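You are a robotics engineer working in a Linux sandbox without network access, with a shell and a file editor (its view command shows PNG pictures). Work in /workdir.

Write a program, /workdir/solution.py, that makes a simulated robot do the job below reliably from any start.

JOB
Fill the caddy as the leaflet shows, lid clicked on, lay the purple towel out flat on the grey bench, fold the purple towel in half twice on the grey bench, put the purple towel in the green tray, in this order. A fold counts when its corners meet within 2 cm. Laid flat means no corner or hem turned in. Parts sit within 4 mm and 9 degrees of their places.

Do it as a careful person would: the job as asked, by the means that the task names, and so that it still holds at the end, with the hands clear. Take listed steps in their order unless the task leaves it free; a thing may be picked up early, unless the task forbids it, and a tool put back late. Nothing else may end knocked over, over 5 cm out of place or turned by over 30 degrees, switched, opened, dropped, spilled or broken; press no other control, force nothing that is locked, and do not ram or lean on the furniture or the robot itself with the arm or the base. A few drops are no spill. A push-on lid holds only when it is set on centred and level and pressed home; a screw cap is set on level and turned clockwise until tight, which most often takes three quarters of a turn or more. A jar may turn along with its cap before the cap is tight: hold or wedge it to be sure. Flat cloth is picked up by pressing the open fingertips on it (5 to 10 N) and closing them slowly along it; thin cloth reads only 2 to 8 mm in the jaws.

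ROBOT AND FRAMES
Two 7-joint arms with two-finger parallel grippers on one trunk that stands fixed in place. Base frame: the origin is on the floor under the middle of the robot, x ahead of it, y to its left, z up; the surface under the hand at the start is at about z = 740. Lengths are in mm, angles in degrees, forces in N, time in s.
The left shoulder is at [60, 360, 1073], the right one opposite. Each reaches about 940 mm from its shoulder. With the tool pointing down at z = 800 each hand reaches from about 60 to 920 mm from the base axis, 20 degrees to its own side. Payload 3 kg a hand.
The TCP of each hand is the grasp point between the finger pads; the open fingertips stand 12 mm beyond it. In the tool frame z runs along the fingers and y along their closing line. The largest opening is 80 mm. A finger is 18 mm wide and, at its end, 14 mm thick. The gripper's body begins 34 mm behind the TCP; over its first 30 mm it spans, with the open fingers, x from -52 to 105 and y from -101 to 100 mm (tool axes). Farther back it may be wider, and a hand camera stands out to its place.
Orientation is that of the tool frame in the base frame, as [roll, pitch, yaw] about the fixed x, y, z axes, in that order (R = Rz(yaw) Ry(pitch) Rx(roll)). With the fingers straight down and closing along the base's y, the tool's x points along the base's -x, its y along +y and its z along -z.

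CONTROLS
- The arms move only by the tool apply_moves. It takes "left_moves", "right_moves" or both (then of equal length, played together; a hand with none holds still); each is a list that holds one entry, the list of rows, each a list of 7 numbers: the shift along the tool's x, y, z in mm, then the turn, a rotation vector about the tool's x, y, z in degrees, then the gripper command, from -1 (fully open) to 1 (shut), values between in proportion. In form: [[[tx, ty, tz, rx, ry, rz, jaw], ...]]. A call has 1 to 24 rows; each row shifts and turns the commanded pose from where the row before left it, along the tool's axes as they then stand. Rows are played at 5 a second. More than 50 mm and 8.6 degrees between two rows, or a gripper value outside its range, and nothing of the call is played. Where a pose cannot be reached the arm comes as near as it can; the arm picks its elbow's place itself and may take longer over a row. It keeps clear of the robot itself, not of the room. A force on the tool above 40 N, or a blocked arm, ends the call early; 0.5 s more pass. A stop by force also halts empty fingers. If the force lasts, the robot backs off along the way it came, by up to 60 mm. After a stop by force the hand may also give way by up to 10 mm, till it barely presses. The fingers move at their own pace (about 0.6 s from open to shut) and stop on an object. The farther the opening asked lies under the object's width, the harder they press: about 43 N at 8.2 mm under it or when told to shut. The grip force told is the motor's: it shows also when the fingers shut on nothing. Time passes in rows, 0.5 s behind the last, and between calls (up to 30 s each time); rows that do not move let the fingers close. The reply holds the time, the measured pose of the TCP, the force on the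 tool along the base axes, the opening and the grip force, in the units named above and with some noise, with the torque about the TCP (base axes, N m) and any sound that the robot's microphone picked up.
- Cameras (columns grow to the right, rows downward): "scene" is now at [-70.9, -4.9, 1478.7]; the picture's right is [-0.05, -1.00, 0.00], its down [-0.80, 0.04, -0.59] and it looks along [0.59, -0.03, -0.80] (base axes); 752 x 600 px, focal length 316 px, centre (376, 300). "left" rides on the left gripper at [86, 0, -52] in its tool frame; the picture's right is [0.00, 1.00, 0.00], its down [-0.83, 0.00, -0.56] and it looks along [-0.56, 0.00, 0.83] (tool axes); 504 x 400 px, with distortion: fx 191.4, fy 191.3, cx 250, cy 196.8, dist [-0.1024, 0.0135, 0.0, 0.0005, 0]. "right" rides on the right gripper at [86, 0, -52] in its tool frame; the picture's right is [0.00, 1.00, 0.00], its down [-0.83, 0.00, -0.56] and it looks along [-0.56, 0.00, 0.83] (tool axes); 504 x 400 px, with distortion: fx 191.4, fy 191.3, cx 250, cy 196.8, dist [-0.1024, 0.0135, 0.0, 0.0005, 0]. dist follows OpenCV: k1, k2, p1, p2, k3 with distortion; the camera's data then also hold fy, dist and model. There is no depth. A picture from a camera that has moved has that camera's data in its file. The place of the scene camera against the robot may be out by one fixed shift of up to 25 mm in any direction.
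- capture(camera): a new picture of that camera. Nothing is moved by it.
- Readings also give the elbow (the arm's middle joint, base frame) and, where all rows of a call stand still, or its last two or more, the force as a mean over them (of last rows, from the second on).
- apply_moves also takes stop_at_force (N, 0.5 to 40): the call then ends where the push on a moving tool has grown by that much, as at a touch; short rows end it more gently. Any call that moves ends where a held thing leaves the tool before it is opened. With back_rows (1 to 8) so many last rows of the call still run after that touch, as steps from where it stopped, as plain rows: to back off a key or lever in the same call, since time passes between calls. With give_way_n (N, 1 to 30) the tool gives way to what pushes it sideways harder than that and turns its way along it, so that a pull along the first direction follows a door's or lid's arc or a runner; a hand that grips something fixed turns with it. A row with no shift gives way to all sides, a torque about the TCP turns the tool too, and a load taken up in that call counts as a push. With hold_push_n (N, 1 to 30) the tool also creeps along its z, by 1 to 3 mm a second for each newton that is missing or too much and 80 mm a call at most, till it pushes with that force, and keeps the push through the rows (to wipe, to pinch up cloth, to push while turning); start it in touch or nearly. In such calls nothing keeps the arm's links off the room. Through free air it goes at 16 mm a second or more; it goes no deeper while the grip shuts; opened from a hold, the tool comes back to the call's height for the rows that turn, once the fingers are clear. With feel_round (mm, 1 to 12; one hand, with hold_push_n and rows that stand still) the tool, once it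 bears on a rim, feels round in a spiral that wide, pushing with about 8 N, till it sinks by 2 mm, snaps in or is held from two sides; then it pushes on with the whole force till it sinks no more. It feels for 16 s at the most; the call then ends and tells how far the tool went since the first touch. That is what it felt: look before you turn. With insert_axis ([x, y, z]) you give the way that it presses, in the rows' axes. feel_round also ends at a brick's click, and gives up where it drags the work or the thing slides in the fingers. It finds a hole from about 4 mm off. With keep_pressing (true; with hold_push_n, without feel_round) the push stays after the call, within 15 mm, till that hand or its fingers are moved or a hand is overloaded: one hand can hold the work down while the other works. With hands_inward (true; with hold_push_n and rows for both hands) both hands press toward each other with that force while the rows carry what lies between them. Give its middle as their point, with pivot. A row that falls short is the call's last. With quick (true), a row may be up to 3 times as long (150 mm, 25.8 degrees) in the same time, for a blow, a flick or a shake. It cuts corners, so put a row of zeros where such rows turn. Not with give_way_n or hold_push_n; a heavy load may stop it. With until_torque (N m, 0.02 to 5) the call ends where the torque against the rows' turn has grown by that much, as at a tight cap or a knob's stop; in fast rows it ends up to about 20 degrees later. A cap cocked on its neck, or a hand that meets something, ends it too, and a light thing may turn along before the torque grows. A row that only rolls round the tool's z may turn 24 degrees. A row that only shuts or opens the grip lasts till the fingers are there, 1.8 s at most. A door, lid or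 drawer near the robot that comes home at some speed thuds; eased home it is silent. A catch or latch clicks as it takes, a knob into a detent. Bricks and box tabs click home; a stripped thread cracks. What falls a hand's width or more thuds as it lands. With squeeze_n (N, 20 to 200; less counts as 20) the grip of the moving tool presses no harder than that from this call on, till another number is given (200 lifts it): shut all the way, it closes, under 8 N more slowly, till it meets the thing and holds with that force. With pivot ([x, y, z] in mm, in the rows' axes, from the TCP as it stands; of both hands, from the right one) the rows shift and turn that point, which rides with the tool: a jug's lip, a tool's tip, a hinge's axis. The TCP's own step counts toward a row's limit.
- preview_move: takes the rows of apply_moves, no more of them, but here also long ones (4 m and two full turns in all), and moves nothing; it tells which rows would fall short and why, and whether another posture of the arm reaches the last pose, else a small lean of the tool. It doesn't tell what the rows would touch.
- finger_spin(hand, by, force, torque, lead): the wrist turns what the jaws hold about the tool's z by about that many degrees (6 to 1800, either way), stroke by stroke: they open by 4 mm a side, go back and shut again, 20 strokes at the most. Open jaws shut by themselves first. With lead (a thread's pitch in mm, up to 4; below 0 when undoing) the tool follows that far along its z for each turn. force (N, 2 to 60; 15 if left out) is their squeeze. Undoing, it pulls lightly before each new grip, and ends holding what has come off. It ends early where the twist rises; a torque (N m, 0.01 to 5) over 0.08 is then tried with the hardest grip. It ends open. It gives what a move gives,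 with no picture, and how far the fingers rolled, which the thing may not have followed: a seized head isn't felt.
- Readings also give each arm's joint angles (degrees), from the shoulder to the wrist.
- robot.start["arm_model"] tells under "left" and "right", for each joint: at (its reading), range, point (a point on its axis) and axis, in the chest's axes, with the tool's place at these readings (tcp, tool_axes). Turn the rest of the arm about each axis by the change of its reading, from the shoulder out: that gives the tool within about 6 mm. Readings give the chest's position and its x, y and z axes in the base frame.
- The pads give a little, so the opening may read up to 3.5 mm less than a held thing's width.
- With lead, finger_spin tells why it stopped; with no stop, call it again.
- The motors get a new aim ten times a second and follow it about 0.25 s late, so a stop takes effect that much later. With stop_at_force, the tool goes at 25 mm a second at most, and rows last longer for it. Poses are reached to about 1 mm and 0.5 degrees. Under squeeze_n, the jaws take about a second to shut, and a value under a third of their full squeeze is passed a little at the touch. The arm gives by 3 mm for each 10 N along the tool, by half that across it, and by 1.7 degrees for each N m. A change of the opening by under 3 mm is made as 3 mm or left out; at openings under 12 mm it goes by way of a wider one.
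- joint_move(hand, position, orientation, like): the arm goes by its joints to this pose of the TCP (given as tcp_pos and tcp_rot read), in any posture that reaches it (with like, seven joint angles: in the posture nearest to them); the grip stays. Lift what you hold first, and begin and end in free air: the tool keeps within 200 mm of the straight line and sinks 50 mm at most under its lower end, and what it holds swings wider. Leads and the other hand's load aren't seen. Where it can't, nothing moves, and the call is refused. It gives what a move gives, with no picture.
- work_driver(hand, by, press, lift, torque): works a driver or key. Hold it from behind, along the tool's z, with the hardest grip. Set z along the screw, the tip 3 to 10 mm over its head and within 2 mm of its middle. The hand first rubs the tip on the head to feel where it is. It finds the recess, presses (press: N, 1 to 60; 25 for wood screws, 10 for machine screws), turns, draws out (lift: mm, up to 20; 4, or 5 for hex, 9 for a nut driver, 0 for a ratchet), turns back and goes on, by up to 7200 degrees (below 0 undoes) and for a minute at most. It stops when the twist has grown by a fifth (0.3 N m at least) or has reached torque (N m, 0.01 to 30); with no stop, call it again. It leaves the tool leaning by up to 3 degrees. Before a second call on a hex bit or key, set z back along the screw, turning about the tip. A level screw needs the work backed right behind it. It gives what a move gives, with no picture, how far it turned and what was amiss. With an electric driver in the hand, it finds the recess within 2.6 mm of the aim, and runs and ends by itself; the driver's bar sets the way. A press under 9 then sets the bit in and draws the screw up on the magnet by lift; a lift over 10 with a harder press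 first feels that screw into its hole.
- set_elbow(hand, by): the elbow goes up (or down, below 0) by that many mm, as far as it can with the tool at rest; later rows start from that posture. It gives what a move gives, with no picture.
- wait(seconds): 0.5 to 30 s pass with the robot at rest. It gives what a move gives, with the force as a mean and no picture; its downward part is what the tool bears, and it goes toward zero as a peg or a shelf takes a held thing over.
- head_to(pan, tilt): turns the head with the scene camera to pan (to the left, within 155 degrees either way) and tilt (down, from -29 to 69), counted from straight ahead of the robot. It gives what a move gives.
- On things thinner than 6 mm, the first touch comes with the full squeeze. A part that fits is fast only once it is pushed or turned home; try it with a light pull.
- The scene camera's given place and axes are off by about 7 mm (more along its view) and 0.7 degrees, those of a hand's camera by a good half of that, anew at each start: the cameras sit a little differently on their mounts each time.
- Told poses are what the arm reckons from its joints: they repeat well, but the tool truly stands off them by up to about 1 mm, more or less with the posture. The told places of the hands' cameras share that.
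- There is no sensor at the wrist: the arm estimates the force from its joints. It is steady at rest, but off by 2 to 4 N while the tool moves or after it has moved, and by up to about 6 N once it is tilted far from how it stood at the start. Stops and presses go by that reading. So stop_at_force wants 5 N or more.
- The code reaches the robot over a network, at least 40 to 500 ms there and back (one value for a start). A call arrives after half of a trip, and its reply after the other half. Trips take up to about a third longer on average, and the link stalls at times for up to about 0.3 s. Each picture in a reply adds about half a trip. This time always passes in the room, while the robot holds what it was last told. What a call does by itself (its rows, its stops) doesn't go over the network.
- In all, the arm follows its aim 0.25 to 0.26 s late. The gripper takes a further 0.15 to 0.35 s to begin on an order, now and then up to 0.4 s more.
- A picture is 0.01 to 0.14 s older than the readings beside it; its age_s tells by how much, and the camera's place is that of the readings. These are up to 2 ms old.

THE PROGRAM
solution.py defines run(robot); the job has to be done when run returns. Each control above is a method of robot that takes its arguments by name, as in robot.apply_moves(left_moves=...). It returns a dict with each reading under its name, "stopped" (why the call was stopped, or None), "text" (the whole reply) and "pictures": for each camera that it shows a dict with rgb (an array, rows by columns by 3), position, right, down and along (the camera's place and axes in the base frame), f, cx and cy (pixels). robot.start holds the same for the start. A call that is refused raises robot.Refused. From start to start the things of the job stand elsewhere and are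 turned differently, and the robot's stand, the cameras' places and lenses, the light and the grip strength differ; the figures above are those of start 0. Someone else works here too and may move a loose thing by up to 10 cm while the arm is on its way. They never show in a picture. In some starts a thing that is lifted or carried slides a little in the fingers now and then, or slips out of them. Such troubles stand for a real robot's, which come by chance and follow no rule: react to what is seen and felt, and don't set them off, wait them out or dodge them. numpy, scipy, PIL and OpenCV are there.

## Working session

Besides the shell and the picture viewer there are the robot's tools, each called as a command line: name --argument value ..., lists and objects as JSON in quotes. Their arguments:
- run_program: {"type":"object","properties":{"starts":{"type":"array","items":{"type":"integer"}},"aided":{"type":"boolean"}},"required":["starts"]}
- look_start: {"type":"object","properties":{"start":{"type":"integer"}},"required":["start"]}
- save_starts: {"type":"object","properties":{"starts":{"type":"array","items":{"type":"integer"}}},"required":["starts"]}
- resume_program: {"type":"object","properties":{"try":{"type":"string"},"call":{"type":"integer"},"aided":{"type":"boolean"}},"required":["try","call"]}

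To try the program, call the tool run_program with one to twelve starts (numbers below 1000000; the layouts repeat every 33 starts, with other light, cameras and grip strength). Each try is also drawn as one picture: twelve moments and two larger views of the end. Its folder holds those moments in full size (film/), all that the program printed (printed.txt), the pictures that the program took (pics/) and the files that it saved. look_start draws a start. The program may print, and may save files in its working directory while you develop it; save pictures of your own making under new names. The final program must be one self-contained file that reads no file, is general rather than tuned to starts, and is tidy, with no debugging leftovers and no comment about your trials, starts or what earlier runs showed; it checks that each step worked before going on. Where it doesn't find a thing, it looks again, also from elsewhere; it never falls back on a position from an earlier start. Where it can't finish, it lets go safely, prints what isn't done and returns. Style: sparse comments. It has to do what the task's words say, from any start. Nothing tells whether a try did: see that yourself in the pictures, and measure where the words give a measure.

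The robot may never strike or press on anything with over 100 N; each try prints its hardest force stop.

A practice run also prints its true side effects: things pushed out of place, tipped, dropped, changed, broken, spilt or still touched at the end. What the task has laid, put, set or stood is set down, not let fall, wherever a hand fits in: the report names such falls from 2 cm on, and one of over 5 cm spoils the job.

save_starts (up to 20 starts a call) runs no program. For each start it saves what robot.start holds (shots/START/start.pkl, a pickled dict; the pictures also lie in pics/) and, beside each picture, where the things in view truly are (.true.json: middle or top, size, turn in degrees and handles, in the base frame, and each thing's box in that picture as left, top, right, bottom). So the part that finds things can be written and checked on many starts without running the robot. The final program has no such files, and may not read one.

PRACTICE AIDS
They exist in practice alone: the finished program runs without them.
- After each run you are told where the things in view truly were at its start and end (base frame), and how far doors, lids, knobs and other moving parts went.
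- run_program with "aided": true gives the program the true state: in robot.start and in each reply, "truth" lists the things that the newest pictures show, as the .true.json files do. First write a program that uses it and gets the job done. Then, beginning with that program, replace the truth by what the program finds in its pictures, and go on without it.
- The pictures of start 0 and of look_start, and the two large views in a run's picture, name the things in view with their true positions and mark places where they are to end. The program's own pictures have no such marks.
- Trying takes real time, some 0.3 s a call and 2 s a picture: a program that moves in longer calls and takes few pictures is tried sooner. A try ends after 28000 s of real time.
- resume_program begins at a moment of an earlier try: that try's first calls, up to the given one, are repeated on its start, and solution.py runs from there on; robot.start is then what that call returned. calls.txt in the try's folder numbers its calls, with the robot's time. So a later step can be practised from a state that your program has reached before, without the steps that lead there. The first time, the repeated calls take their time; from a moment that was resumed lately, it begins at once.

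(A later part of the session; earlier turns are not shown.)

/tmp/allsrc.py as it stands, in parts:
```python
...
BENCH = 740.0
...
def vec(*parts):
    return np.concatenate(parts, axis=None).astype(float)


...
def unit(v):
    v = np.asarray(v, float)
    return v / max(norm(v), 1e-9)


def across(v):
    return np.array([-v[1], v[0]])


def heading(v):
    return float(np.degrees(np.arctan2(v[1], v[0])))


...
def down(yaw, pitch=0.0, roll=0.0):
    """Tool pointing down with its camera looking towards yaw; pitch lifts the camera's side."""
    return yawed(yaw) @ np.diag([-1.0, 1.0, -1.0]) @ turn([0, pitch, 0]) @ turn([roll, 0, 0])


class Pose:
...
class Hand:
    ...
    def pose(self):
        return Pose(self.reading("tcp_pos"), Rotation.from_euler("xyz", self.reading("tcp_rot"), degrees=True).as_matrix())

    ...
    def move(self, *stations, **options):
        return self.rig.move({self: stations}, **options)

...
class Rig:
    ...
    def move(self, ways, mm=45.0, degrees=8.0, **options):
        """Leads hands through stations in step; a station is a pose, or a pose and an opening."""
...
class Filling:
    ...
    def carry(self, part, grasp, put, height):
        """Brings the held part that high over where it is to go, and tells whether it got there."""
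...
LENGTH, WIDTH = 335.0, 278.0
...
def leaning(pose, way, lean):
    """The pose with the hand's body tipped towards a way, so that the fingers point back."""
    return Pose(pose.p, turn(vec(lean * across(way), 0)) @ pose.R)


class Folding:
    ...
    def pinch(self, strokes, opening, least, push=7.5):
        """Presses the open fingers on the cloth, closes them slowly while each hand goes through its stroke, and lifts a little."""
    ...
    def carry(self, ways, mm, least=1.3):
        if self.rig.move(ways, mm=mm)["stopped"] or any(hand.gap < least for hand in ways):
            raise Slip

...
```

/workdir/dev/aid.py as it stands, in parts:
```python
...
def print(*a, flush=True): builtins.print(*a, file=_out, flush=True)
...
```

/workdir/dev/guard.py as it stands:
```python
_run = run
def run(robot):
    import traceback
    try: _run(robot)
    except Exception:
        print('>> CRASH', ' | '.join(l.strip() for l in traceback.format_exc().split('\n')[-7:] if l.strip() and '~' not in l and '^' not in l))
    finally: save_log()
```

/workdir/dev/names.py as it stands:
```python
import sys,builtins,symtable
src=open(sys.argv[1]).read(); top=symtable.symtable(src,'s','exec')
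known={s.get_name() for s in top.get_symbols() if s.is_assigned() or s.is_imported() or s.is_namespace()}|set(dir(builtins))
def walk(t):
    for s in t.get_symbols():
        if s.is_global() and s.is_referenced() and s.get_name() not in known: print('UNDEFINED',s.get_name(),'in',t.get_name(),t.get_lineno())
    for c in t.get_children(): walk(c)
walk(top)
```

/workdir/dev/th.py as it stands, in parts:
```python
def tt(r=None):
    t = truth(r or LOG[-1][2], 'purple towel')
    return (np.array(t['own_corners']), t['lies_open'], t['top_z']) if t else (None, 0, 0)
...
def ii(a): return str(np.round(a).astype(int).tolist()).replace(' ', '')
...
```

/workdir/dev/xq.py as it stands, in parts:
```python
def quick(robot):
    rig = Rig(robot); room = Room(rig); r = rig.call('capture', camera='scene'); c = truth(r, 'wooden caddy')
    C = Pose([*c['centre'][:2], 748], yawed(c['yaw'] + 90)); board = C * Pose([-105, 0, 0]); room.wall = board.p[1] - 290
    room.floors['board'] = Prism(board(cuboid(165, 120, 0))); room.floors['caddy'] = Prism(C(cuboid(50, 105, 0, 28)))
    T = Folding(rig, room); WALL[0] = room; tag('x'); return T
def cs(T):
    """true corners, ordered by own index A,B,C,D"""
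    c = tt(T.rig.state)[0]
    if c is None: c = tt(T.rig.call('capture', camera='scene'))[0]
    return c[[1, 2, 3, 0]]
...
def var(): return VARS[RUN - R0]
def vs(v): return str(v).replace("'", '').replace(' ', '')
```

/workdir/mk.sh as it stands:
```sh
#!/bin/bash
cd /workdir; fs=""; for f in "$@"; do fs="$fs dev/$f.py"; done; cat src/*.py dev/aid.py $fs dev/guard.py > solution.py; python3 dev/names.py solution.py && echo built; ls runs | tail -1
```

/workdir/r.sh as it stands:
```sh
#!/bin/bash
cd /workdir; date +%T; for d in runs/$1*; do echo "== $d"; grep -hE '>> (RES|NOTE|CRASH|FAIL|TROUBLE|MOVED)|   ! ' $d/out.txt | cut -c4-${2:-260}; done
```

```bash
cd /workdir; cat > dev/x6.py <<'E'
def fold1s(T, depth=22, side=13, opening=40, stop=32, z=28, lean=0, tip=5, s=-12, sweep=45, jx=0, jy=0, op=34):
    c = cs(T); P = c[:, :2]; o = np.argsort(P[:, 0]); n, f = o[:2], o[2:]; n = n[np.argsort(-P[n, 1])]; f = f[np.argsort(-P[f, 1])]
    ahead = unit(P[f].mean(0) - P[n].mean(0)); left = across(ahead); yaw = heading(ahead); strokes = {}
    for hand, i in zip(T.hands, f):
        k = hand.chain.side
        strokes[hand] = [Pose(vec(P[i] - k * side * left + (jx - depth) * ahead + jy * left, BENCH + 19), down(yaw - 90, -tip * (k > 0)))] * 2
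    T.steady = True; T.pinch(strokes, opening, 1.5)
    def rel(): c = cs(T); return ' '.join(ii(c[i] - h.pose.p) for h, i in zip(T.hands, f))
    msg = 'gaps %s lifted %s' % ([h.gap for h in T.hands], rel())
    def ab(st, hem, y, ahead=vec(1, 0)):
        return {h: [leaning(Pose(vec(vec(hem, y) + on * ahead + h.chain.side * (WIDTH / 2 - side) * across(ahead), BENCH + z), down(heading(ahead) - 90, -7 * (h.chain.side > 0))), ahead, l) for on, z, l in st] for h in T.hands}
    T.carry(ab([(305, 48, 0), (255, 95, 0), (175, 130, 0)], T.near + 35, T.middle), 20)
    c = cs(T); hem, y = c[n, :2].mean(0); ahead = -across(unit(c[n[0], :2] - c[n[1], :2])); y += s
    msg += ' hem %.0f yaw %.1f' % (hem, heading(ahead))
    T.carry(ab([(100, 105, 0), (stop + 14, z + 32, lean * .7), (stop, z, lean)], hem, y, ahead), 15); msg += ' held %s' % rel(); d0 = cs(T)
    T.rig.move({h: [(h.aim, op)] * 4 for h in T.hands}); msg += ' open %s' % rel()
    T.rig.move(ab([(stop - sweep, z + 2, lean), (stop - sweep, 80, lean)], hem, y, ahead), mm=12)
    e = cs(T); A = np.array([ahead, across(ahead)])
    return msg + ' END R%s L%s drift %s z%s top %d' % (*[ii(A @ (e[i] - e[j])[:2]) for i, j in zip(f[::-1], n[::-1])], ii([A @ (e[j] - c[j])[:2] for j in n]), ii(e[f, 2] - 740), tt(T.rig.state)[2] - 740)
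def run(robot):
    T = quick(robot); print('>> RES', vs(var()), fold1s(T, **var()))
E
cat > dev/vars.py <<'E'
R0 = 60
VARS = [dict(), dict(jx=-3, jy=2), dict(jx=3, jy=-2)]
E
./mk.sh vars th xq x6
```

```text
built
059_start34
```

resume_program --try "053_start34" --call 38 --aided true

```text
start 34: the program ran to its end; ended at 101 s after 12 calls; force stops 0; side effects: none; picture: runs/060_start34/film.png
truly, at the start (base frame, mm): hand cream jar middle [460.0, -186.0, 765.0], turned -140.0 degrees; nail oil bottle middle [390.0, -272.0, 781.0], turned 7.0 degrees; sanding block middle [296.0, -214.0, 760.0], turned -22.0 degrees; nail file middle [316.0, -275.0, 805.0], turned -90.0 degrees; cuticle stick middle [317.0, -312.0, 805.0], turned -90.0 degrees; dotting pen middle [318.0, -352.0, 806.0], turned -90.0 degrees; dusting brush middle [474.0, -287.0, 787.0], turned 163.0 degrees; cream jar lid middle [388.0, -213.0, 754.0], turned -90.0 degrees; purple towel middle [444.0, 48.0, 754.0], its own corners [[460.0, 60.0, 743.0], [557.0, -28.0, 746.0], [390.0, -109.0, 743.0], [325.0, 146.0, 743.0]], 48% lying open; grey bench top [648.0, 52.0, 740.0], turned -90.0 degrees; green tray top [421.0, 373.0, 744.0], turned -103.0 degrees; wooden caddy middle [558.0, -253.0, 762.0], turned -90.0 degrees; caddy work board middle [453.0, -253.0, 755.0], turned -90.0 degrees; caddy leaflet middle [795.0, 15.0, 873.0], turned -105.0 degrees; green tray middle [421.0, 373.0, 749.0], turned -103.0 degrees; pink t-shirt middle [762.0, 486.0, 775.0], its own corners (two of the hem, then the upper outer ends) [[786.0, 426.0, 741.0], [739.0, 476.0, 741.0], [772.0, 593.0, 741.0], [800.0, 510.0, 741.0]], the middle of its top edge [783.0, 502.0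, 817.0], 17% lying open
truly, at the end (base frame, mm): hand cream jar middle [460.0, -186.0, 765.0], turned -140.0 degrees; nail oil bottle middle [390.0, -272.0, 781.0], turned 7.0 degrees; sanding block middle [296.0, -214.0, 760.0], turned -22.0 degrees; nail file middle [316.0, -275.0, 805.0], turned -90.0 degrees; cuticle stick middle [317.0, -312.0, 805.0], turned -90.0 degrees; dotting pen middle [318.0, -352.0, 806.0], turned -90.0 degrees; dusting brush middle [474.0, -287.0, 787.0], turned 163.0 degrees; cream jar lid middle [388.0, -213.0, 754.0], turned -90.0 degrees; purple towel middle [399.0, 16.0, 746.0], its own corners [[318.0, 146.0, 759.0], [322.0, -120.0, 763.0], [316.0, -113.0, 743.0], [328.0, 161.0, 744.0]], 52% lying open; grey bench top [648.0, 52.0, 740.0], turned -90.0 degrees; green tray top [421.0, 373.0, 744.0], turned -103.0 degrees; caddy work board middle [453.0, -253.0, 755.0], turned -90.0 degrees; green tray middle [421.0, 373.0, 749.0], turned -103.0 degrees; wooden caddy middle [558.0, -253.0, 762.0], turned -90.0 degrees
```

```bash
cd /workdir; ./r.sh 060 400; grep -E '^#' runs/060*/out.txt | tail -6 | cut -c1-260
```

```text
07:15:44
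== runs/060_start34
RES {} gaps [4.8, 7.0] lifted [0,11,-15] [12,-4,-22] hem 328 yaw -0.0 held [1,10,-16] [15,-5,-15] open [16,10,-16] [18,-3,-16] END R[6,-7] L[-10,-15] drift [[0,0],[-12,3]] z[19,23] top 23
#7 x pinch apply {'hold_push_n': 7.5} t=88.8  | l p[575.8, 178.5, 755.9] f[0, -1, 8] gap 8.2 gf 20 q[6, 34, 12, 126, -5, 19, -66] e319 | r p[589.9, -70.0, 755.2] f[-1, 0, 8] gap 6.8 gf 16 q[44, 41, -15, 112, 20, 29, 101] e-189 real 38
#8 x pinch apply  t=90.0  | l p[575.2, 179.4, 786.0] f[0, -2, -2] gap 4.8 gf 8 q[4, 30, 13, 128, -4, 22, -66] e324 | r p[588.3, -70.6, 786.3] f[0, 0, -1] gap 7.0 gf 17 q[46, 37, -16, 114, 19, 32, 102] e-195 real 44
#9 x apply  t=93.2  | l p[502.4, 151.1, 867.6] f[0, -3, 0] gap 4.8 gf 8 q[0, 11, 24, 142, 5, 25, -71] e327 | r p[501.0, -103.1, 868.1] f[-2, 3, 0] gap 7.0 gf 17 q[54, 14, -23, 136, 11, 31, 113] e-255 real 58
#10 x apply  t=96.6  | l p[358.6, 136.8, 767.1] f[0, -3, 0] gap 4.8 gf 8 q[14, 19, 19, 160, 4, -2, -61] e289 | r p[358.3, -115.8, 765.3] f[0, 3, 1] gap 6.8 gf 17 q[62, 20, -14, 154, 37, 8, 102] e-207 real 72
#11 x apply  t=98.4  | l p[358.7, 137.9, 767.2] f[0, -1, 0] gap 33.8 gf 0 q[14, 19, 19, 160, 4, -2, -62] e290 | r p[358.5, -115.8, 766.4] f[0, 0, 1] gap 33.8 gf 0 q[62, 20, -14, 154, 36, 8, 102] e-209 real 80
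#12 x apply  t=100.8  | l p[314.3, 137.5, 818.1] f[1, 1, -1] gap 33.8 gf 0 q[-19, 5, 61, 169, 15, 4, -64] e313 | r p[313.8, -116.1, 818.2] f[-2, 0, 1] gap 33.8 gf 0 q[98, 6, -48, 164, 21, 13, 119] e-264 real 89
```

```bash
cd /workdir; ls; wc -l src/*.py dev/*.py; cat mk.sh
```

```text
__pycache__
dev
mk.sh
pics
r.sh
res.sh
runs
shots
solution.py
src
start0
sum.py
tab.py
truth.pkl
   223 src/10_core.py
   106 src/20_rig.py
   202 src/30_view.py
   182 src/40_room.py
    57 src/45_search.py
    75 src/50_parts.py
   494 src/60_filling.py
   324 src/70_towel.py
    28 src/80_job.py
    46 dev/aid.py
    15 dev/an1.py
    18 dev/b1.py
    35 dev/b2.py
    10 dev/b3.py
    12 dev/b4.py
     9 dev/b5.py
    22 dev/c0.py
    92 dev/c1.py
    57 dev/cal1.py
    14 dev/cam.py
    17 dev/col.py
     9 dev/col2.py
    24 dev/e1.py
    50 dev/e2.py
    22 dev/e3.py
    25 dev/e4.py
    11 dev/f1.py
    16 dev/f2.py
    11 dev/felt.py
    21 dev/g1.py
     7 dev/guard.py
     8 dev/h1.py
    11 dev/hg.py
    74 dev/hooks.py
    11 dev/k1.py
    14 dev/k2.py
    17 dev/kin.py
    26 dev/l1.py
   121 dev/lab.py
    12 dev/last.py
    57 dev/lib0.py
    90 dev/lib1.py
    12 dev/lv.py
    27 dev/m1.py
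    37 dev/m2.py
    18 dev/m3.py
    21 dev/m4.py
    30 dev/mock.py
    12 dev/mont.py
     8 dev/names.py
    16 dev/o1.py
    14 dev/o2.py
    44 dev/o3.py
    15 dev/o4.py
    36 dev/o5.py
    25 dev/off.py
    21 dev/ov.py
    22 dev/ov1.py
     9 dev/ov2.py
    31 dev/p1.py
    19 dev/p2.py
    10 dev/pin1.py
    15 dev/pk.py
    14 dev/pv.py
    16 dev/q1.py
    13 dev/q2.py
    17 dev/s1.py
     9 dev/sh2.py
    36 dev/shapes.py
    22 dev/show.py
    51 dev/sim.py
    11 dev/sl.py
    15 dev/sl2.py
    25 dev/st.py
    23 dev/t1.py
    34 dev/t2.py
    24 dev/t3.py
    33 dev/t4.py
    36 dev/t5.py
    55 dev/th.py
   107 dev/tw.py
    83 dev/tw2.py
    18 dev/v1.py
     8 dev/v2.py
    47 dev/v3.py
    24 dev/v4.py
     8 dev/v5.py
    15 dev/v6.py
    14 dev/v7.py
    10 dev/v8.py
     2 dev/vars.py
     3 dev/w1.py
    10 dev/w2.py
    20 dev/w3.py
    20 dev/w4.py
    22 dev/wr.py
    41 dev/x1.py
    22 dev/x2.py
    41 dev/x3.py
    27 dev/x4.py
    26 dev/x5.py
    21 dev/x6.py
    24 dev/x7.py
    17 dev/xc.py
    14 dev/xq.py
  4195 total
#!/bin/bash
cd /workdir; fs=""; for f in "$@"; do fs="$fs dev/$f.py"; done; cat src/*.py dev/aid.py $fs dev/guard.py > solution.py; python3 dev/names.py solution.py && echo built; ls runs | tail -1
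```

```bash
cd /workdir; cat src/70_towel.py
```

```text
# ---------------------------------------------------------------- the towel

LENGTH, WIDTH = 335.0, 278.0
PURPLE, GREEN = (268, 22, 0.17), (140, 32, 0.11)
FROM_HEM, FROM_SIDE = 19.5, 22.0
# The inner layer of the second fold has the shorter way; pinching askew in the first fold shifts it to make up for that.
SKEW = 11.0


class Patch:
    """The outline of something flat, anticlockwise and in steps of 2 mm, with the smallest box round it."""

    def __init__(self, view, blob, z):
        self.view, self.z = view, z
        edge = view.on_level(outline(blob), z)
        edge = ndimage.gaussian_filter1d(edge, 1.0, axis=0, mode="wrap")
        edge = edge if cv2.contourArea(edge.astype(np.float32), True) > 0 else edge[::-1]
        edge = np.vstack([edge, edge[:1]])
        run = vec(0, np.cumsum(np.linalg.norm(np.diff(edge, axis=0), axis=1)))
        self.edge = np.stack([np.interp(np.arange(0, run[-1], 2), run, axis) for axis in edge.T], 1)
        self.frame(wrap(cv2.minAreaRect(self.edge.astype(np.float32))[2], 90))

    def frame(self, yaw):
        self.yaw, self.axes = yaw, yawed(yaw)[:2, :2]
        local = self.edge @ self.axes
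        self.low, self.high = np.percentile(local, 2, axis=0), np.percentile(local, 98, axis=0)
        self.size, self.centre = self.high - self.low, self.axes @ (self.low + self.high) / 2
        return self

    def side(self, outward, offset=0.0):
        """Where the outline is met on going outward from the middle, or from a point that is offset from it."""
        start = self.centre + offset
        along = (self.edge - start) @ outward
        near = (np.abs((self.edge - start) @ across(outward)) < 30) & (along > 0)
        return start + outward * (np.median(along[near]) if near.any() else along.max())

    def ledge(self, outward, offset):
        """How wide a band of a lower layer shows along this side; it lies in the upper one's shade."""
        start = self.centre + offset
        near = (np.abs((self.edge - start) @ across(outward)) < 25) & ((self.edge - start) @ outward > 0)
        if not near.any():
            return 0.0
        insets = np.arange(1, 36, 0.5)
        points = ndimage.uniform_filter1d(self.edge, 15, axis=0, mode="wrap")[near, None] - insets[:, None] * outward
        light = np.log(self.view.sample(self.view.rgb, self.view.pixels(np.dstack([points, np.full(points.shape[:2], self.z)]))).mean((0, 2)))
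        rise = light[8:] - light[:-8]
        return float(insets[rise.argmax() + 4]) if rise.max() > 0.06 and rise.argmax() > 0 else 0.0

    def bluntness(self):
        """How far the outline stays away from the corners of its box."""
        local = self.edge @ self.axes
        return max(np.linalg.norm(local - corner, axis=1).min() for corner in itertools.product(*zip(self.low, self.high)))

    def corners(self):
        """For each square corner: how far along the outline it lies, its point, and the heading that halves it."""
        ahead, behind = (np.roll(self.edge, k, 0) - self.edge for k in (-16, 16))
        angles = np.degrees(np.arctan2(behind[:, 1], behind[:, 0]) - np.arctan2(ahead[:, 1], ahead[:, 0])) % 360
        found = []
        for i in np.flatnonzero((angles == ndimage.minimum_filter1d(angles, 31, mode="wrap")) & (np.abs(angles - 90) < 35)):
            arms = [self.edge.take(i + sense * np.arange(4, 22), 0, mode="wrap") for sense in (1, -1)]
            ways = [unit(arm[-6:].mean(0) - arm[:6].mean(0)) for arm in arms]
            if abs(ways[0] @ ways[1]) < 0.6:
                normals = np.array([across(way) for way in ways])
                point = np.linalg.solve(normals, [arm.mean(0) @ normal for arm, normal in zip(arms, normals)])
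                if norm(point - self.edge[i]) < 10:
                    found.append((2.0 * i, point, heading(ways[0] + ways[1])))
        return found

    def near_corners(self):
        """The left and the right corner of a short hem that lies open towards the robot, or None."""
        pairs = []
        for (start, left, left_inward), (end, right, right_inward) in itertools.permutations(self.corners(), 2):
            excess, askew = (end - start) % (2 * len(self.edge)) - WIDTH, wrap(heading(left - right) - 90)
            if abs(excess) < 30 and norm(left - right) > 180 and abs(askew) < 60:
                pairs.append((abs(excess) + abs(askew) / 3, (left, left_inward), (right, right_inward)))
        return min(pairs, key=lambda pair: pair[0])[1:] if pairs else None


def leaning(pose, way, lean):
    """The pose with the hand's body tipped towards a way, so that the fingers point back."""
    return Pose(pose.p, turn(vec(lean * across(way), 0)) @ pose.R)


class Folding:
    """Spreads the towel beside the board, folds it twice and draws it into the tray."""

    def __init__(self, rig, room):
        self.rig, self.room, self.hands = rig, room, (rig.left, rig.right)
        board = room.floors["board"].hull
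        self.near, self.board_edge = board[:, 0].min() + 5, board[:, 1].max()
        self.middle = self.board_edge + 18 + WIDTH / 2
        self.towel = self.tray = None
        self.steady = False

    def choose_lane(self):
        """Between the board and the tray, and not too near the right shoulder."""
        spare = self.see_tray().edge[:, 1].min() - self.board_edge - WIDTH
        wish = max(30, self.rig.right.chain.shoulder[1] + 150 - self.board_edge)
        self.middle = self.board_edge + max(8, min(wish, spare - 36)) + WIDTH / 2

    # -------- looking

    def observe(self, hand, colour, centre, height, level):
        """The outline of the largest thing of a colour, looking again until the whole of it shows."""
        self.room.park(self.hands[hand is self.rig.left])
        for step in ((0, 0), (0, 0), (0, 120), (100, -60), (0, 0)):
            eye = vec(centre + step, BENCH + height)
            view = self.room.look_from(hand, [eye_at(eye, down(yaw, 20)) for yaw in (0, -25 * hand.chain.side)])
            for blob in blobs(view.coloured(*colour), 1500)[:1]:
                patch = Patch(view, blob, BENCH + level)
                around = patch.centre + 1.06 * (patch.edge - patch.centre)
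                if view.shows(np.c_[around, np.full(len(around), BENCH + level)]).all():
                    return patch
                centre = patch.centre
            height = min(height + 60, 440)
        return None

    def see_towel(self, centre, height=340, level=5, hand=None):
        before, self.towel = self.towel, self.observe(hand or self.rig.right, PURPLE, centre, height, level)
        if self.towel is None:
            raise Trouble("the towel is not to be seen")
        self.steady = before is not None and norm(before.centre - self.towel.centre) + norm(before.size - self.towel.size) < 5
        return self.towel

    def see_tray(self):
        centre = self.tray.centre if self.tray else vec(self.near + 165, self.middle + 330)
        for height in (330, 420):
            tray = self.observe(self.rig.left, GREEN, centre, height, 17)
            if tray and np.abs(np.sort(tray.size) - [210, 250]).max() < 18:
                self.tray = tray
                return tray
        raise Trouble("the tray is not to be seen")

    def unmoved(self, hand):
        """Whether the towel's edge still runs past this hand where it was seen."""
        view, edge = hand.look(), self.towel.edge
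        normals = np.array([unit(across(step)) for step in np.roll(edge, -4, 0) - np.roll(edge, 4, 0)])
        close = np.linalg.norm(edge - view.tool.p[:2], axis=1) < 85
        for inset in (10, -14):
            points = np.c_[edge + inset * normals, np.full(len(edge), BENCH + 6)][close]
            points = points[view.shows(points)]
            if len(points) > 10 and abs(view.sample(view.coloured(*PURPLE), view.pixels(points)[None]).mean() - (inset > 0)) > 0.4:
                return False
        return True

    # -------- holding

    @staticmethod
    def above(hand, pose, height):
        """A pose that much higher, and far enough from the shoulder for the elbow's range."""
        away = pose.p[:2] - hand.chain.shoulder[:2]
        return pose.shifted(vec(unit(away) * max(0, 340 - norm(away)), height))

    def pinch(self, strokes, opening, least, push=7.5):
        """Presses the open fingers on the cloth, closes them slowly while each hand goes through its stroke, and lifts a little."""
        for hand in self.hands:
            if hand not in strokes:
                self.room.park(hand)
        for hand, (first, last) in reversed(strokes.items()):
            hand.jaws(opening)
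            self.room.travel(hand, self.above(hand, first, 80), [first.shifted(20 * UP), first, last])
        if not (self.steady or all(self.unmoved(hand) for hand in strokes)):
            raise Slip
        self.rig.move({hand: [first.shifted(20 * UP), first] for hand, (first, _) in strokes.items()}, mm=25)
        shares = vec(np.zeros(4), np.linspace(0, 1, int(opening / 3.3))[1:], 1, 1)
        ways = {hand: [(first.nudged(share * first.offset_to(last)).shifted(0.1 * (i % 2) * first.R[:, 0]), opening * (1 - share))
                       for i, share in enumerate(shares)] for hand, (first, last) in strokes.items()}
        if self.rig.move(ways, hold_push_n=push)["stopped"]:
            self.rig.move({hand: [(hand.aim, 0)] * 3 for hand in strokes})
        self.carry({hand: [hand.aim.at_height(BENCH + 48)] for hand in strokes}, 15, least)

    @staticmethod
    def scoop(edge, inward, depth, opening, leans, level, gap):
        """A stroke in which one finger pins the cloth that far in, while the other sweeps its edge up against it."""
        upright = Pose(vec(edge + depth * inward, BENCH + level), down(wrap(heading(across(inward)), 180)))
        side = np.sign(upright.R[:2, 1] @ inward)
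        return [leaning(upright, inward, -lean) * Pose([0, -side * width / 2, -TIP]) for lean, width in zip(leans, (opening, gap))]

    def carry(self, ways, mm, least=1.3):
        if self.rig.move(ways, mm=mm)["stopped"] or any(hand.gap < least for hand in ways):
            raise Slip

    def let_go(self, hands, opening):
        self.rig.move({hand: [(hand.aim, opening)] * 3 + [self.above(hand, hand.aim, 70)] for hand in hands}, mm=25)

    def abreast(self, stations):
        """Ways for both hands along the towel's sides; a station is an x, a height and a lean towards the far side."""
        # The left hand also tips outward, to keep the wrists apart.
        turns = down(-90, -7), down(np.copysign(90, self.rig.right.yaw))
        return {hand: [leaning(Pose([x, self.middle + hand.chain.side * (WIDTH / 2 - FROM_SIDE + 2), BENCH + z], R), toward(0), lean)
                       for x, z, lean in stations] for hand, R in zip(self.hands, turns)}

    def trail(self, hand):
        """Lays the towel down by the one corner that is held, so that its hems come into view."""
        side = hand.chain.side
        way = [(330, -30, 1160), (300, -15, 1110), (35, 115, BENCH + 22)]
        hand.move(*[Pose([self.near + x, self.middle + side * y, z], down(-60 * side)) for x, y, z in way], mm=25)
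        self.let_go([hand], 45)

    def recover(self):
        """Sets down whatever the fingers still hold."""
        holding = [hand for hand in self.hands if hand.opening == 0 and hand.gap > 1.3]
        for hand in self.hands:
            if hand not in holding:
                hand.move((self.above(hand, hand.aim, 40), 45))
                self.room.park(hand)
        if len(holding) == 1 and holding[0].aim.p[2] > BENCH + 130:
            self.trail(holding[0])
        elif holding:
            self.rig.move({hand: [hand.aim.at_height(BENCH + 30)] for hand in holding}, mm=20)
            self.let_go(holding, 45)

    def attempt(self, step, *things):
        try:
            step(*things)
            return True
        except Slip:
            self.recover()
            return False

    # -------- the steps

    def lies_flat(self, towel):
        return np.abs(towel.size - [LENGTH + 2, WIDTH + 1]).max() < 10 and towel.bluntness() < 18 and area(towel.edge) > 0.95 * LENGTH * WIDTH

    def spread(self, towel):
        """Hangs the towel by its near corners and drapes it on the bench from the far side."""
        corners = towel.near_corners()
        if corners is None:
            return self.shake_out(towel)
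        strokes = {}
        for hand, (point, inward) in zip(self.hands, corners):
            ahead = inward + 45 * hand.chain.side
            along = ahead - 90 * hand.chain.side
            strokes[hand] = [Pose(vec(point + FROM_HEM * toward(ahead) + FROM_SIDE * toward(along), BENCH + 19), down(along))] * 2
        for push in (4.5, 3.5, 5.5, 2.5) if abs(towel.size[0] - LENGTH / 2) < 25 else (7.5,):
            self.pinch(strokes, 40, 3.0, push)
            if max(hand.gap for hand in self.hands) < 5.4:
                break
            self.rig.move({hand: [hand.aim.at_height(BENCH + 21)] + [(hand.aim.at_height(BENCH + 21), 40)] * 3 for hand in self.hands}, mm=15)
            self.steady = True
        else:
            raise Slip
        x = self.near + 50
        self.carry(self.abreast([(x + 130, 355, 0), (x + 322, 355, 0)]), 32)
        self.carry(self.abreast([(x + 305, 310, 0), (x + 250, 287, 0), (x, 45, 20)]), 20)
        self.rig.move({hand: [(hand.aim, 60)] * 3 for hand in self.hands})
        self.rig.move(self.abreast([(x - 7, 32, 15), (x - 52, 25, 15)]), mm=15)
        self.rig.move({hand: [self.above(hand, hand.aim, 70)] for hand in self.hands}, mm=25)

    def shake_out(self, towel):
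        """Where no hem lies open: draws the towel out by one corner, or by its nearest point."""
        tip = towel.edge[towel.edge[:, 0].argmin()]
        _, point, inward = min(towel.corners(), key=lambda corner: corner[1][0], default=(0, tip, heading(towel.centre - tip)))
        hand = self.hands[int(point[1] < towel.centre[1])]
        self.pinch({hand: [Pose(vec(point + 30 * toward(inward), BENCH + 19), down(wrap(inward + 90, 180)))] * 2}, 40, 3.0)
        self.trail(hand)

    def fold_across(self, towel, shifts):
        """Lifts the towel by the middle of its sides, lays the two hanging halves down on each other and smooths the fold."""
        ahead, strokes = towel.axes[:, 0], {}
        for hand, shift in zip(self.hands, shifts):
            outward = hand.chain.side * towel.axes[:, 1]
            hems = [towel.side(sense * ahead, 95 * outward) for sense in (1, -1)]
            point = towel.side(outward) - FROM_SIDE * outward + ((np.mean(hems, axis=0) - towel.centre) @ ahead + shift) * ahead
            strokes[hand] = [Pose(vec(point, BENCH + 19), down(towel.yaw - 90 - SKEW))] * 2
        self.pinch(strokes, 45, 3.0)
        x = self.near + 25
        self.carry(self.abreast([(self.near + LENGTH / 2, 190, 0), (x, 190, 15)]), 20)
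        self.carry(self.abreast([(x + 2, 165, 15), (x + 8, 145, 15), (x + 30, 120, 15), (x + 80, 76, 18), (x + 138, 26, 22)]), 15)
        self.rig.move({hand: [(hand.aim, opening) for opening in (13, 21, 30, 30, 30)] for hand in self.hands})
        self.rig.move(self.abreast([(x + 173, 28, 22), (x + 178, 75, 22), (x + 163, 150, 10)]), mm=12)

    def lay_and_fold(self):
        """Spreads the towel until it lies flat and folds it, and does both again while the hems do not meet well."""
        lane, half = vec(self.near + LENGTH / 2, self.middle), vec(self.near + 120, self.middle)
        # The near half comes to lie on top, where it has the shorter way.
        towel, shifts, folds = self.see_towel(lane), np.full(2, -9.5), 0
        for _ in range(16):
            if not self.lies_flat(towel):
                self.attempt(self.spread, towel)
            elif self.attempt(self.fold_across, towel, shifts):
                towel, folds = self.see_towel(half, 260, 8), folds + 1
                halved = np.all(np.abs(towel.size - [LENGTH / 2, WIDTH + 11]) < [7, 8]) and towel.bluntness() < 22
                if halved:
                    return towel
                continue
            towel = self.see_towel(lane)
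        raise Trouble("the towel could not be laid flat and folded")

    def fold_along(self, towel):
        """Carries the left end of the strip over to the right one."""
        hand, way = self.rig.right, -towel.axes[:, 1]
        end = towel.side(-way) - 4 * towel.axes[:, 0]
        self.pinch({hand: self.scoop(end, way, 30, 38, (6, 12), 12, 5)}, 38, 3.9)
        stations = [(70, 90, 0), (WIDTH / 2, 110, 5), (228, 90, 10), (253, 56, 12)]
        self.carry({hand: [leaning(Pose(vec(end + on * (way - 0.008 * towel.axes[:, 0]), BENCH + z), down(towel.yaw)), way, lean) for on, z, lean in stations]}, 20)
        hand.move(*[(hand.aim, 35)] * 3, hand.aim.shifted(vec(25 * way, 20)), hand.aim.shifted(vec(25 * way, 80)), mm=15)

    def draw_in(self, towel, tray):
        """Takes the pack by its second fold and draws it over the tray's rim."""
        hand, way, inward = self.rig.left, towel.axes[:, 1], tray.axes[:, 1]
        self.pinch({hand: self.scoop(towel.side(way), -way, 38, 52, (10, 25), 22, 10)}, 52, 6.5, 10)
        rim = tray.size[1] / 2
        stations = [(-rim, 60)] * bool((tray.centre - hand.aim.p[:2]) @ inward > rim) + [(0, 60), (48, 42)]
        self.carry({hand: [hand.aim.at_height(BENCH + 60)] + [Pose(vec(tray.centre + on * inward, BENCH + z), down(tray.yaw)) for on, z in stations]}, 18)
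        self.let_go([hand], 40)

    def run(self):
        self.choose_lane()
        towel = self.lay_and_fold()
        for _ in range(4):
            self.attempt(self.fold_along, towel)
            towel = self.see_towel(towel.centre - [0, 60], 260, 12)
            if towel.size[1] < WIDTH - 30:
                break
        for _ in range(3):
            self.attempt(self.draw_in, towel, self.see_tray())
            towel = self.see_towel(self.tray.centre, 300, 14, self.rig.left)
            if np.all(np.abs((towel.edge - self.tray.centre) @ self.tray.axes) < self.tray.size / 2):
                return
        raise Trouble("the towel does not lie in the tray")
```

```bash
cd /workdir; cat src/10_core.py src/20_rig.py src/80_job.py
```

```text
"""Fills the manicure caddy, then spreads, folds and puts away the purple towel. Lengths in mm, angles in degrees."""
import functools
import itertools

import cv2
import numpy as np
from scipy import ndimage
from scipy.spatial import ConvexHull
from scipy.spatial.transform import Rotation

BENCH = 740.0
UP = np.array([0.0, 0.0, 1.0])
TIP = 12.0


class Trouble(Exception):
    """A step cannot be finished."""


class Slip(Exception):
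    """What was to be held is not in the fingers."""


def say(*words):
    print(*words, flush=True)


# ---------------------------------------------------------------- geometry

def vec(*parts):
    return np.concatenate(parts, axis=None).astype(float)


def norm(v):
    return float(np.linalg.norm(v))


def unit(v):
    v = np.asarray(v, float)
    return v / max(norm(v), 1e-9)


def across(v):
    return np.array([-v[1], v[0]])


def heading(v):
    return float(np.degrees(np.arctan2(v[1], v[0])))


def toward(angle):
    return np.array([np.cos(np.radians(angle)), np.sin(np.radians(angle))])


def wrap(angle, period=360.0):
    return (angle + period / 2) % period - period / 2


def turn(rotvec):
    return cv2.Rodrigues(np.radians(np.asarray(rotvec, float)))[0]


def turn_of(R):
    sine = np.array([R[2, 1] - R[1, 2], R[0, 2] - R[2, 0], R[1, 0] - R[0, 1]]) / 2
    cosine = (np.trace(R) - 1) / 2
    if cosine < -0.9:
        return Rotation.from_matrix(R).as_rotvec(degrees=True)
    return np.degrees(np.arctan2(norm(sine), cosine)) * unit(sine)


def yawed(angle):
    return turn([0, 0, angle])


def down(yaw, pitch=0.0, roll=0.0):
    """Tool pointing down with its camera looking towards yaw; pitch lifts the camera's side."""
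    return yawed(yaw) @ np.diag([-1.0, 1.0, -1.0]) @ turn([0, pitch, 0]) @ turn([roll, 0, 0])


class Pose:
    def __init__(self, p, R=None):
        self.p = np.array(p, float)
        self.R = np.eye(3) if R is None else np.array(R, float)

    def __mul__(self, other):
        return Pose(self.p + self.R @ other.p, self.R @ other.R)

    def __call__(self, points):
        return np.asarray(points, float) @ self.R.T + self.p

    def inv(self):
        return Pose(-self.R.T @ self.p, self.R.T)

    def shifted(self, by):
        return Pose(self.p + by, self.R)

    def at_height(self, z):
        return Pose(vec(self.p[:2], z), self.R)

    def nudged(self, step):
        return Pose(self.p + step[:3], turn(step[3:]) @ self.R)

    def offset_to(self, other):
        return vec(other.p - self.p, turn_of(other.R @ self.R.T))

    def steps_to(self, other, n):
        whole = self.offset_to(other)
        return [self.nudged(whole * (i + 1) / n) for i in range(n)]

    def count_to(self, other, mm, degrees):
        whole = self.offset_to(other)
        return int(max(1, np.ceil(norm(whole[:3]) / mm), np.ceil(norm(whole[3:]) / degrees)))

    @property
    def tilt(self):
        return float(np.degrees(np.arccos(np.clip(self.R[2, 2], -1, 1))))


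def ring(radius, z, count=32):
    angles = np.arange(count) * 2 * np.pi / count
    return np.c_[radius * np.cos(angles), radius * np.sin(angles), np.full(count, z)]


def lathe(*profile):
    return np.vstack([ring(radius, z) for z, radius in profile])


def cuboid(half_x, half_y, *levels):
    return np.array([[x, y, z] for z in levels for x, y in ((half_x, half_y), (-half_x, half_y), (-half_x, -half_y), (half_x, -half_y))], float)


def lattice(*spans, step=7.0):
    axes = [np.linspace(low, high, int(np.ceil(abs(high - low) / step)) + 1) for low, high in spans]
    return np.stack(np.meshgrid(*axes), -1).reshape(-1, len(spans))


def hull_order(points):
    return cv2.convexHull(np.ascontiguousarray(points[:, :2], np.float32), returnPoints=False)[:, 0]


# ---------------------------------------------------------------- arms

class Chain:
    """Kinematics of one arm, for choosing postures and foreseeing where its elbow goes."""

    def __init__(self, model, chest):
        self.zero = np.array(model["at"], float)
        self.limits = np.array(model["range"], float)
        self.points = np.array(model["point"], float) + chest
        self.axes = np.array([unit(a) for a in model["axis"]])
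        self.tool = Pose(np.array(model["tcp"]) + chest, Rotation.from_matrix(np.array(model["tool_axes"]).T).as_matrix())
        self.shoulder = self.points[0]
        self.side = np.sign(self.shoulder[1])

    def forward(self, q):
        R, t = np.eye(3), np.zeros(3)
        points, axes = np.empty((7, 3)), np.empty((7, 3))
        for i in range(7):
            points[i], axes[i] = R @ self.points[i] + t, R @ self.axes[i]
            step = turn(axes[i] * (q[i] - self.zero[i]))
            R, t = step @ R, step @ (t - points[i]) + points[i]
        return Pose(t, R) * self.tool, points, axes

    def converge(self, q, goal, inward=None, rounds=2):
        """Smallest joint change to a pose; with inward, the elbow also stands that far in from the arm's plane."""
        q = np.array(q, float)
        side = vec(-self.side * across(unit(goal.p[:2] - self.shoulder[:2])), 0)
        for _ in range(rounds):
            tool, points, axes = self.forward(q)
            error = tool.offset_to(goal)
            jacobian = np.vstack([np.radians(np.cross(axes, tool.p - points).T), axes.T])
            if inward is not None:
                row = np.radians(np.cross(axes, points[3] - points) @ side) * (np.arange(7) < 3)
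                jacobian = np.vstack([jacobian, row])
                error = vec(error, inward - (points[3] - self.shoulder) @ side)
            if norm(error) < 0.05:
                break
            step = jacobian.T @ np.linalg.solve(jacobian @ jacobian.T + 1e-3 * np.eye(len(error)), error)
            q += step * min(1.0, 25 / np.abs(step).max())
        return q, norm(error)

    def posture(self, goal, inward):
        reach = goal.p[:2] - self.shoulder[:2]
        bearing = heading(reach)
        facing = heading(np.cross(goal.R[:, 1], UP))
        lean = np.clip((norm(reach) - 450) / 5, -30, 50)
        swing = np.degrees(np.arcsin(min(inward / 330, 1)))
        sense = np.sign(self.axes[0, 2])
        roll = (-self.side * -1 * (facing - bearing) + 209) % 360 - 209
        first = np.degrees(np.arctan2(swing, lean)) if swing else 0.0
        seeds = [[sense * bearing, lean, 0, 130, 0, 45, roll]]
        if swing:
            fold = wrap(first, 180)
            seeds.insert(0, [sense * bearing + fold, np.hypot(lean, swing) * (1 if abs(first) <= 90 else -1), -fold, 130, 0, 45, roll])
        found = []
        for seed in seeds:
            q, error = self.converge(seed, goal, inward, 14)
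            q[6] = (q[6] + 225) % 360 - 225
            if error < 0.5 and self.slack(q) > 0:
                found.append(q)
        return max(found, key=self.slack) if found else None

    def slack(self, q):
        return float(np.minimum(q - self.limits[:, 0], self.limits[:, 1] - q).min())

    def follow(self, q, poses):
        """The postures passed through on straight moves to these poses; None where that fails."""
        here, passed = self.forward(q)[0], [np.array(q, float)]
        for pose in poses:
            for step in here.steps_to(pose, here.count_to(pose, 40, 15)):
                q, error = self.converge(q, step, rounds=3)
                if error > 3:
                    return None
                passed.append(q)
            here = pose
        return passed

    def outermost(self, q):
        """The least y that the arm's links take up."""
        _, points, axes = self.forward(q)
        elbow = points[3, 1] - 75 * abs(axes[3, 1]) - 60
        wrist = points[4, 1] - 70 * abs(axes[5, 1]) - 55
        return min(elbow, wrist, points[6, 1] - 60)


class Hand:
    def __init__(self, rig, name):
        self.rig, self.name = rig, name
        self.chain = rig.chains[name]
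        self.aim = self.pose
        self.opening = 80.0 if self.gap > 78 else self.gap if self.grip < 5 else 0.0
        self.mount, self.casts = np.zeros(6), []
        self.load = np.empty((0, 3))

    def reading(self, key):
        return np.array(self.rig.state[f"{self.name}_{key}"], float)

    @property
    def pose(self):
        return Pose(self.reading("tcp_pos"), Rotation.from_euler("xyz", self.reading("tcp_rot"), degrees=True).as_matrix())

    @property
    def yaw(self):
        return heading(np.cross(self.aim.R[:, 1], UP))

    @property
    def gap(self):
        return float(self.reading("finger_gap"))

    @property
    def grip(self):
        return float(self.reading("grasp_force"))

    @property
    def force(self):
        return self.reading("wrist_force")

    @property
    def joints(self):
        return self.reading("joint angles")

    def move(self, *stations, **options):
        return self.rig.move({self: stations}, **options)

    def jaws(self, *openings, **options):
        return self.rig.move({self: [(self.aim, opening) for opening in openings]}, **options)

    def settle(self, goal, within=0.6):
        """Works off what friction in the joints leaves of a move."""
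        for _ in range(4):
            error = self.pose.offset_to(goal)
            if norm(error[:2]) < within and abs(error[2]) < 2 * within and norm(error[3:]) < within:
                break
            self.move(self.aim.nudged(0.6 * error))

    def look(self):
        return View(self.rig.call("capture", camera=self.name)["pictures"][self.name], self, self.pose, self.gap)

    def swing(self, goal, like):
        rotation = Rotation.from_matrix(goal.R).as_euler("xyz", degrees=True)
        try:
            reply = self.rig.call("joint_move", hand=self.name, position=goal.p.tolist(), orientation=rotation.tolist(), like=like.tolist())
        except self.rig.robot.Refused:
            return None
        self.aim = self.pose if reply["stopped"] else goal
        return reply


class Rig:
    def __init__(self, robot):
        self.robot, self.state = robot, robot.start
        chest = np.array(self.state["chest position"], float)
        self.chains = {name: Chain(self.state["arm_model"][name], chest) for name in ("left", "right")}
        self.left, self.right = Hand(self, "left"), Hand(self, "right")

    def call(self, control, **arguments):
        reply = getattr(self.robot, control)(**arguments)
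        if "left_tcp_pos" in reply:
            self.state = reply
        return reply

    def move(self, ways, mm=45.0, degrees=8.0, **options):
        """Leads hands through stations in step; a station is a pose, or a pose and an opening."""
        plans = {hand: [(hand.aim, hand.opening)] for hand in ways}
        for stations in zip(*ways.values()):
            goals = [s if isinstance(s, tuple) else (s, plans[hand][-1][1]) for hand, s in zip(ways, stations)]
            count = max(plans[hand][-1][0].count_to(goal[0], mm, degrees) for hand, goal in zip(ways, goals))
            for plan, (pose, opening) in zip(plans.values(), goals):
                plan += zip(plan[-1][0].steps_to(pose, count), np.linspace(plan[-1][1], opening, count + 1)[1:])
        heard = ""
        for first in range(0, len(plan) - 1, 24):
            rows = {}
            for hand, plan in plans.items():
                part = plan[first:first + 25]
                steps = [(before.inv() * after, opening) for (before, _), (after, opening) in zip(part, part[1:])]
                rows[f"{hand.name}_moves"] = [[vec(s.p, turn_of(s.R), np.clip(1 - opening / 40, -1, 1)).round(4).tolist() for s, opening in steps]]
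                hand.aim, hand.opening = part[-1]
            reply = self.call("apply_moves", **rows, **options)
            heard += reply["text"]
            if "out of reach" in reply["text"]:
                reply = dict(reply, stopped="out of reach")
            for hand in ways:
                if reply["stopped"]:
                    hand.aim = hand.pose
                elif "hold_push_n" in options:
                    hand.aim = Pose(hand.pose([0, 0, 0.3 * options["hold_push_n"]]), hand.aim.R)
            if reply["stopped"]:
                break
        return dict(reply, text=heard)


# ---------------------------------------------------------------- the job

def stand_clear(rig, room):
    """Sets down what a hand may still hold, and takes both hands away."""
    for hand in (rig.left, rig.right):
        try:
            if hand.opening == 0 and hand.gap > 1.3:
                hand.move(hand.aim.at_height(BENCH + 25), mm=5, stop_at_force=6)
                hand.move(*[(hand.aim, min(80, hand.gap + 20))] * 3, hand.aim.shifted(60 * UP))
            room.park(hand)
        except (Trouble, rig.robot.Refused):
            hand.move(hand.aim.at_height(max(hand.aim.p[2], BENCH + 200)))


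def run(robot):
    rig = Rig(robot)
    room = Room(rig)
    undone = []
    for name, stage in (("filling the caddy", Filling), ("folding the towel and putting it away", Folding)):
        stand_clear(rig, room)
        try:
            stage(rig, room).run()
        except (Trouble, robot.Refused) as trouble:
            undone.append(f"{name}: {trouble}")
    stand_clear(rig, room)
    say("Not done: " + "; ".join(undone) if undone else "Done.")
```

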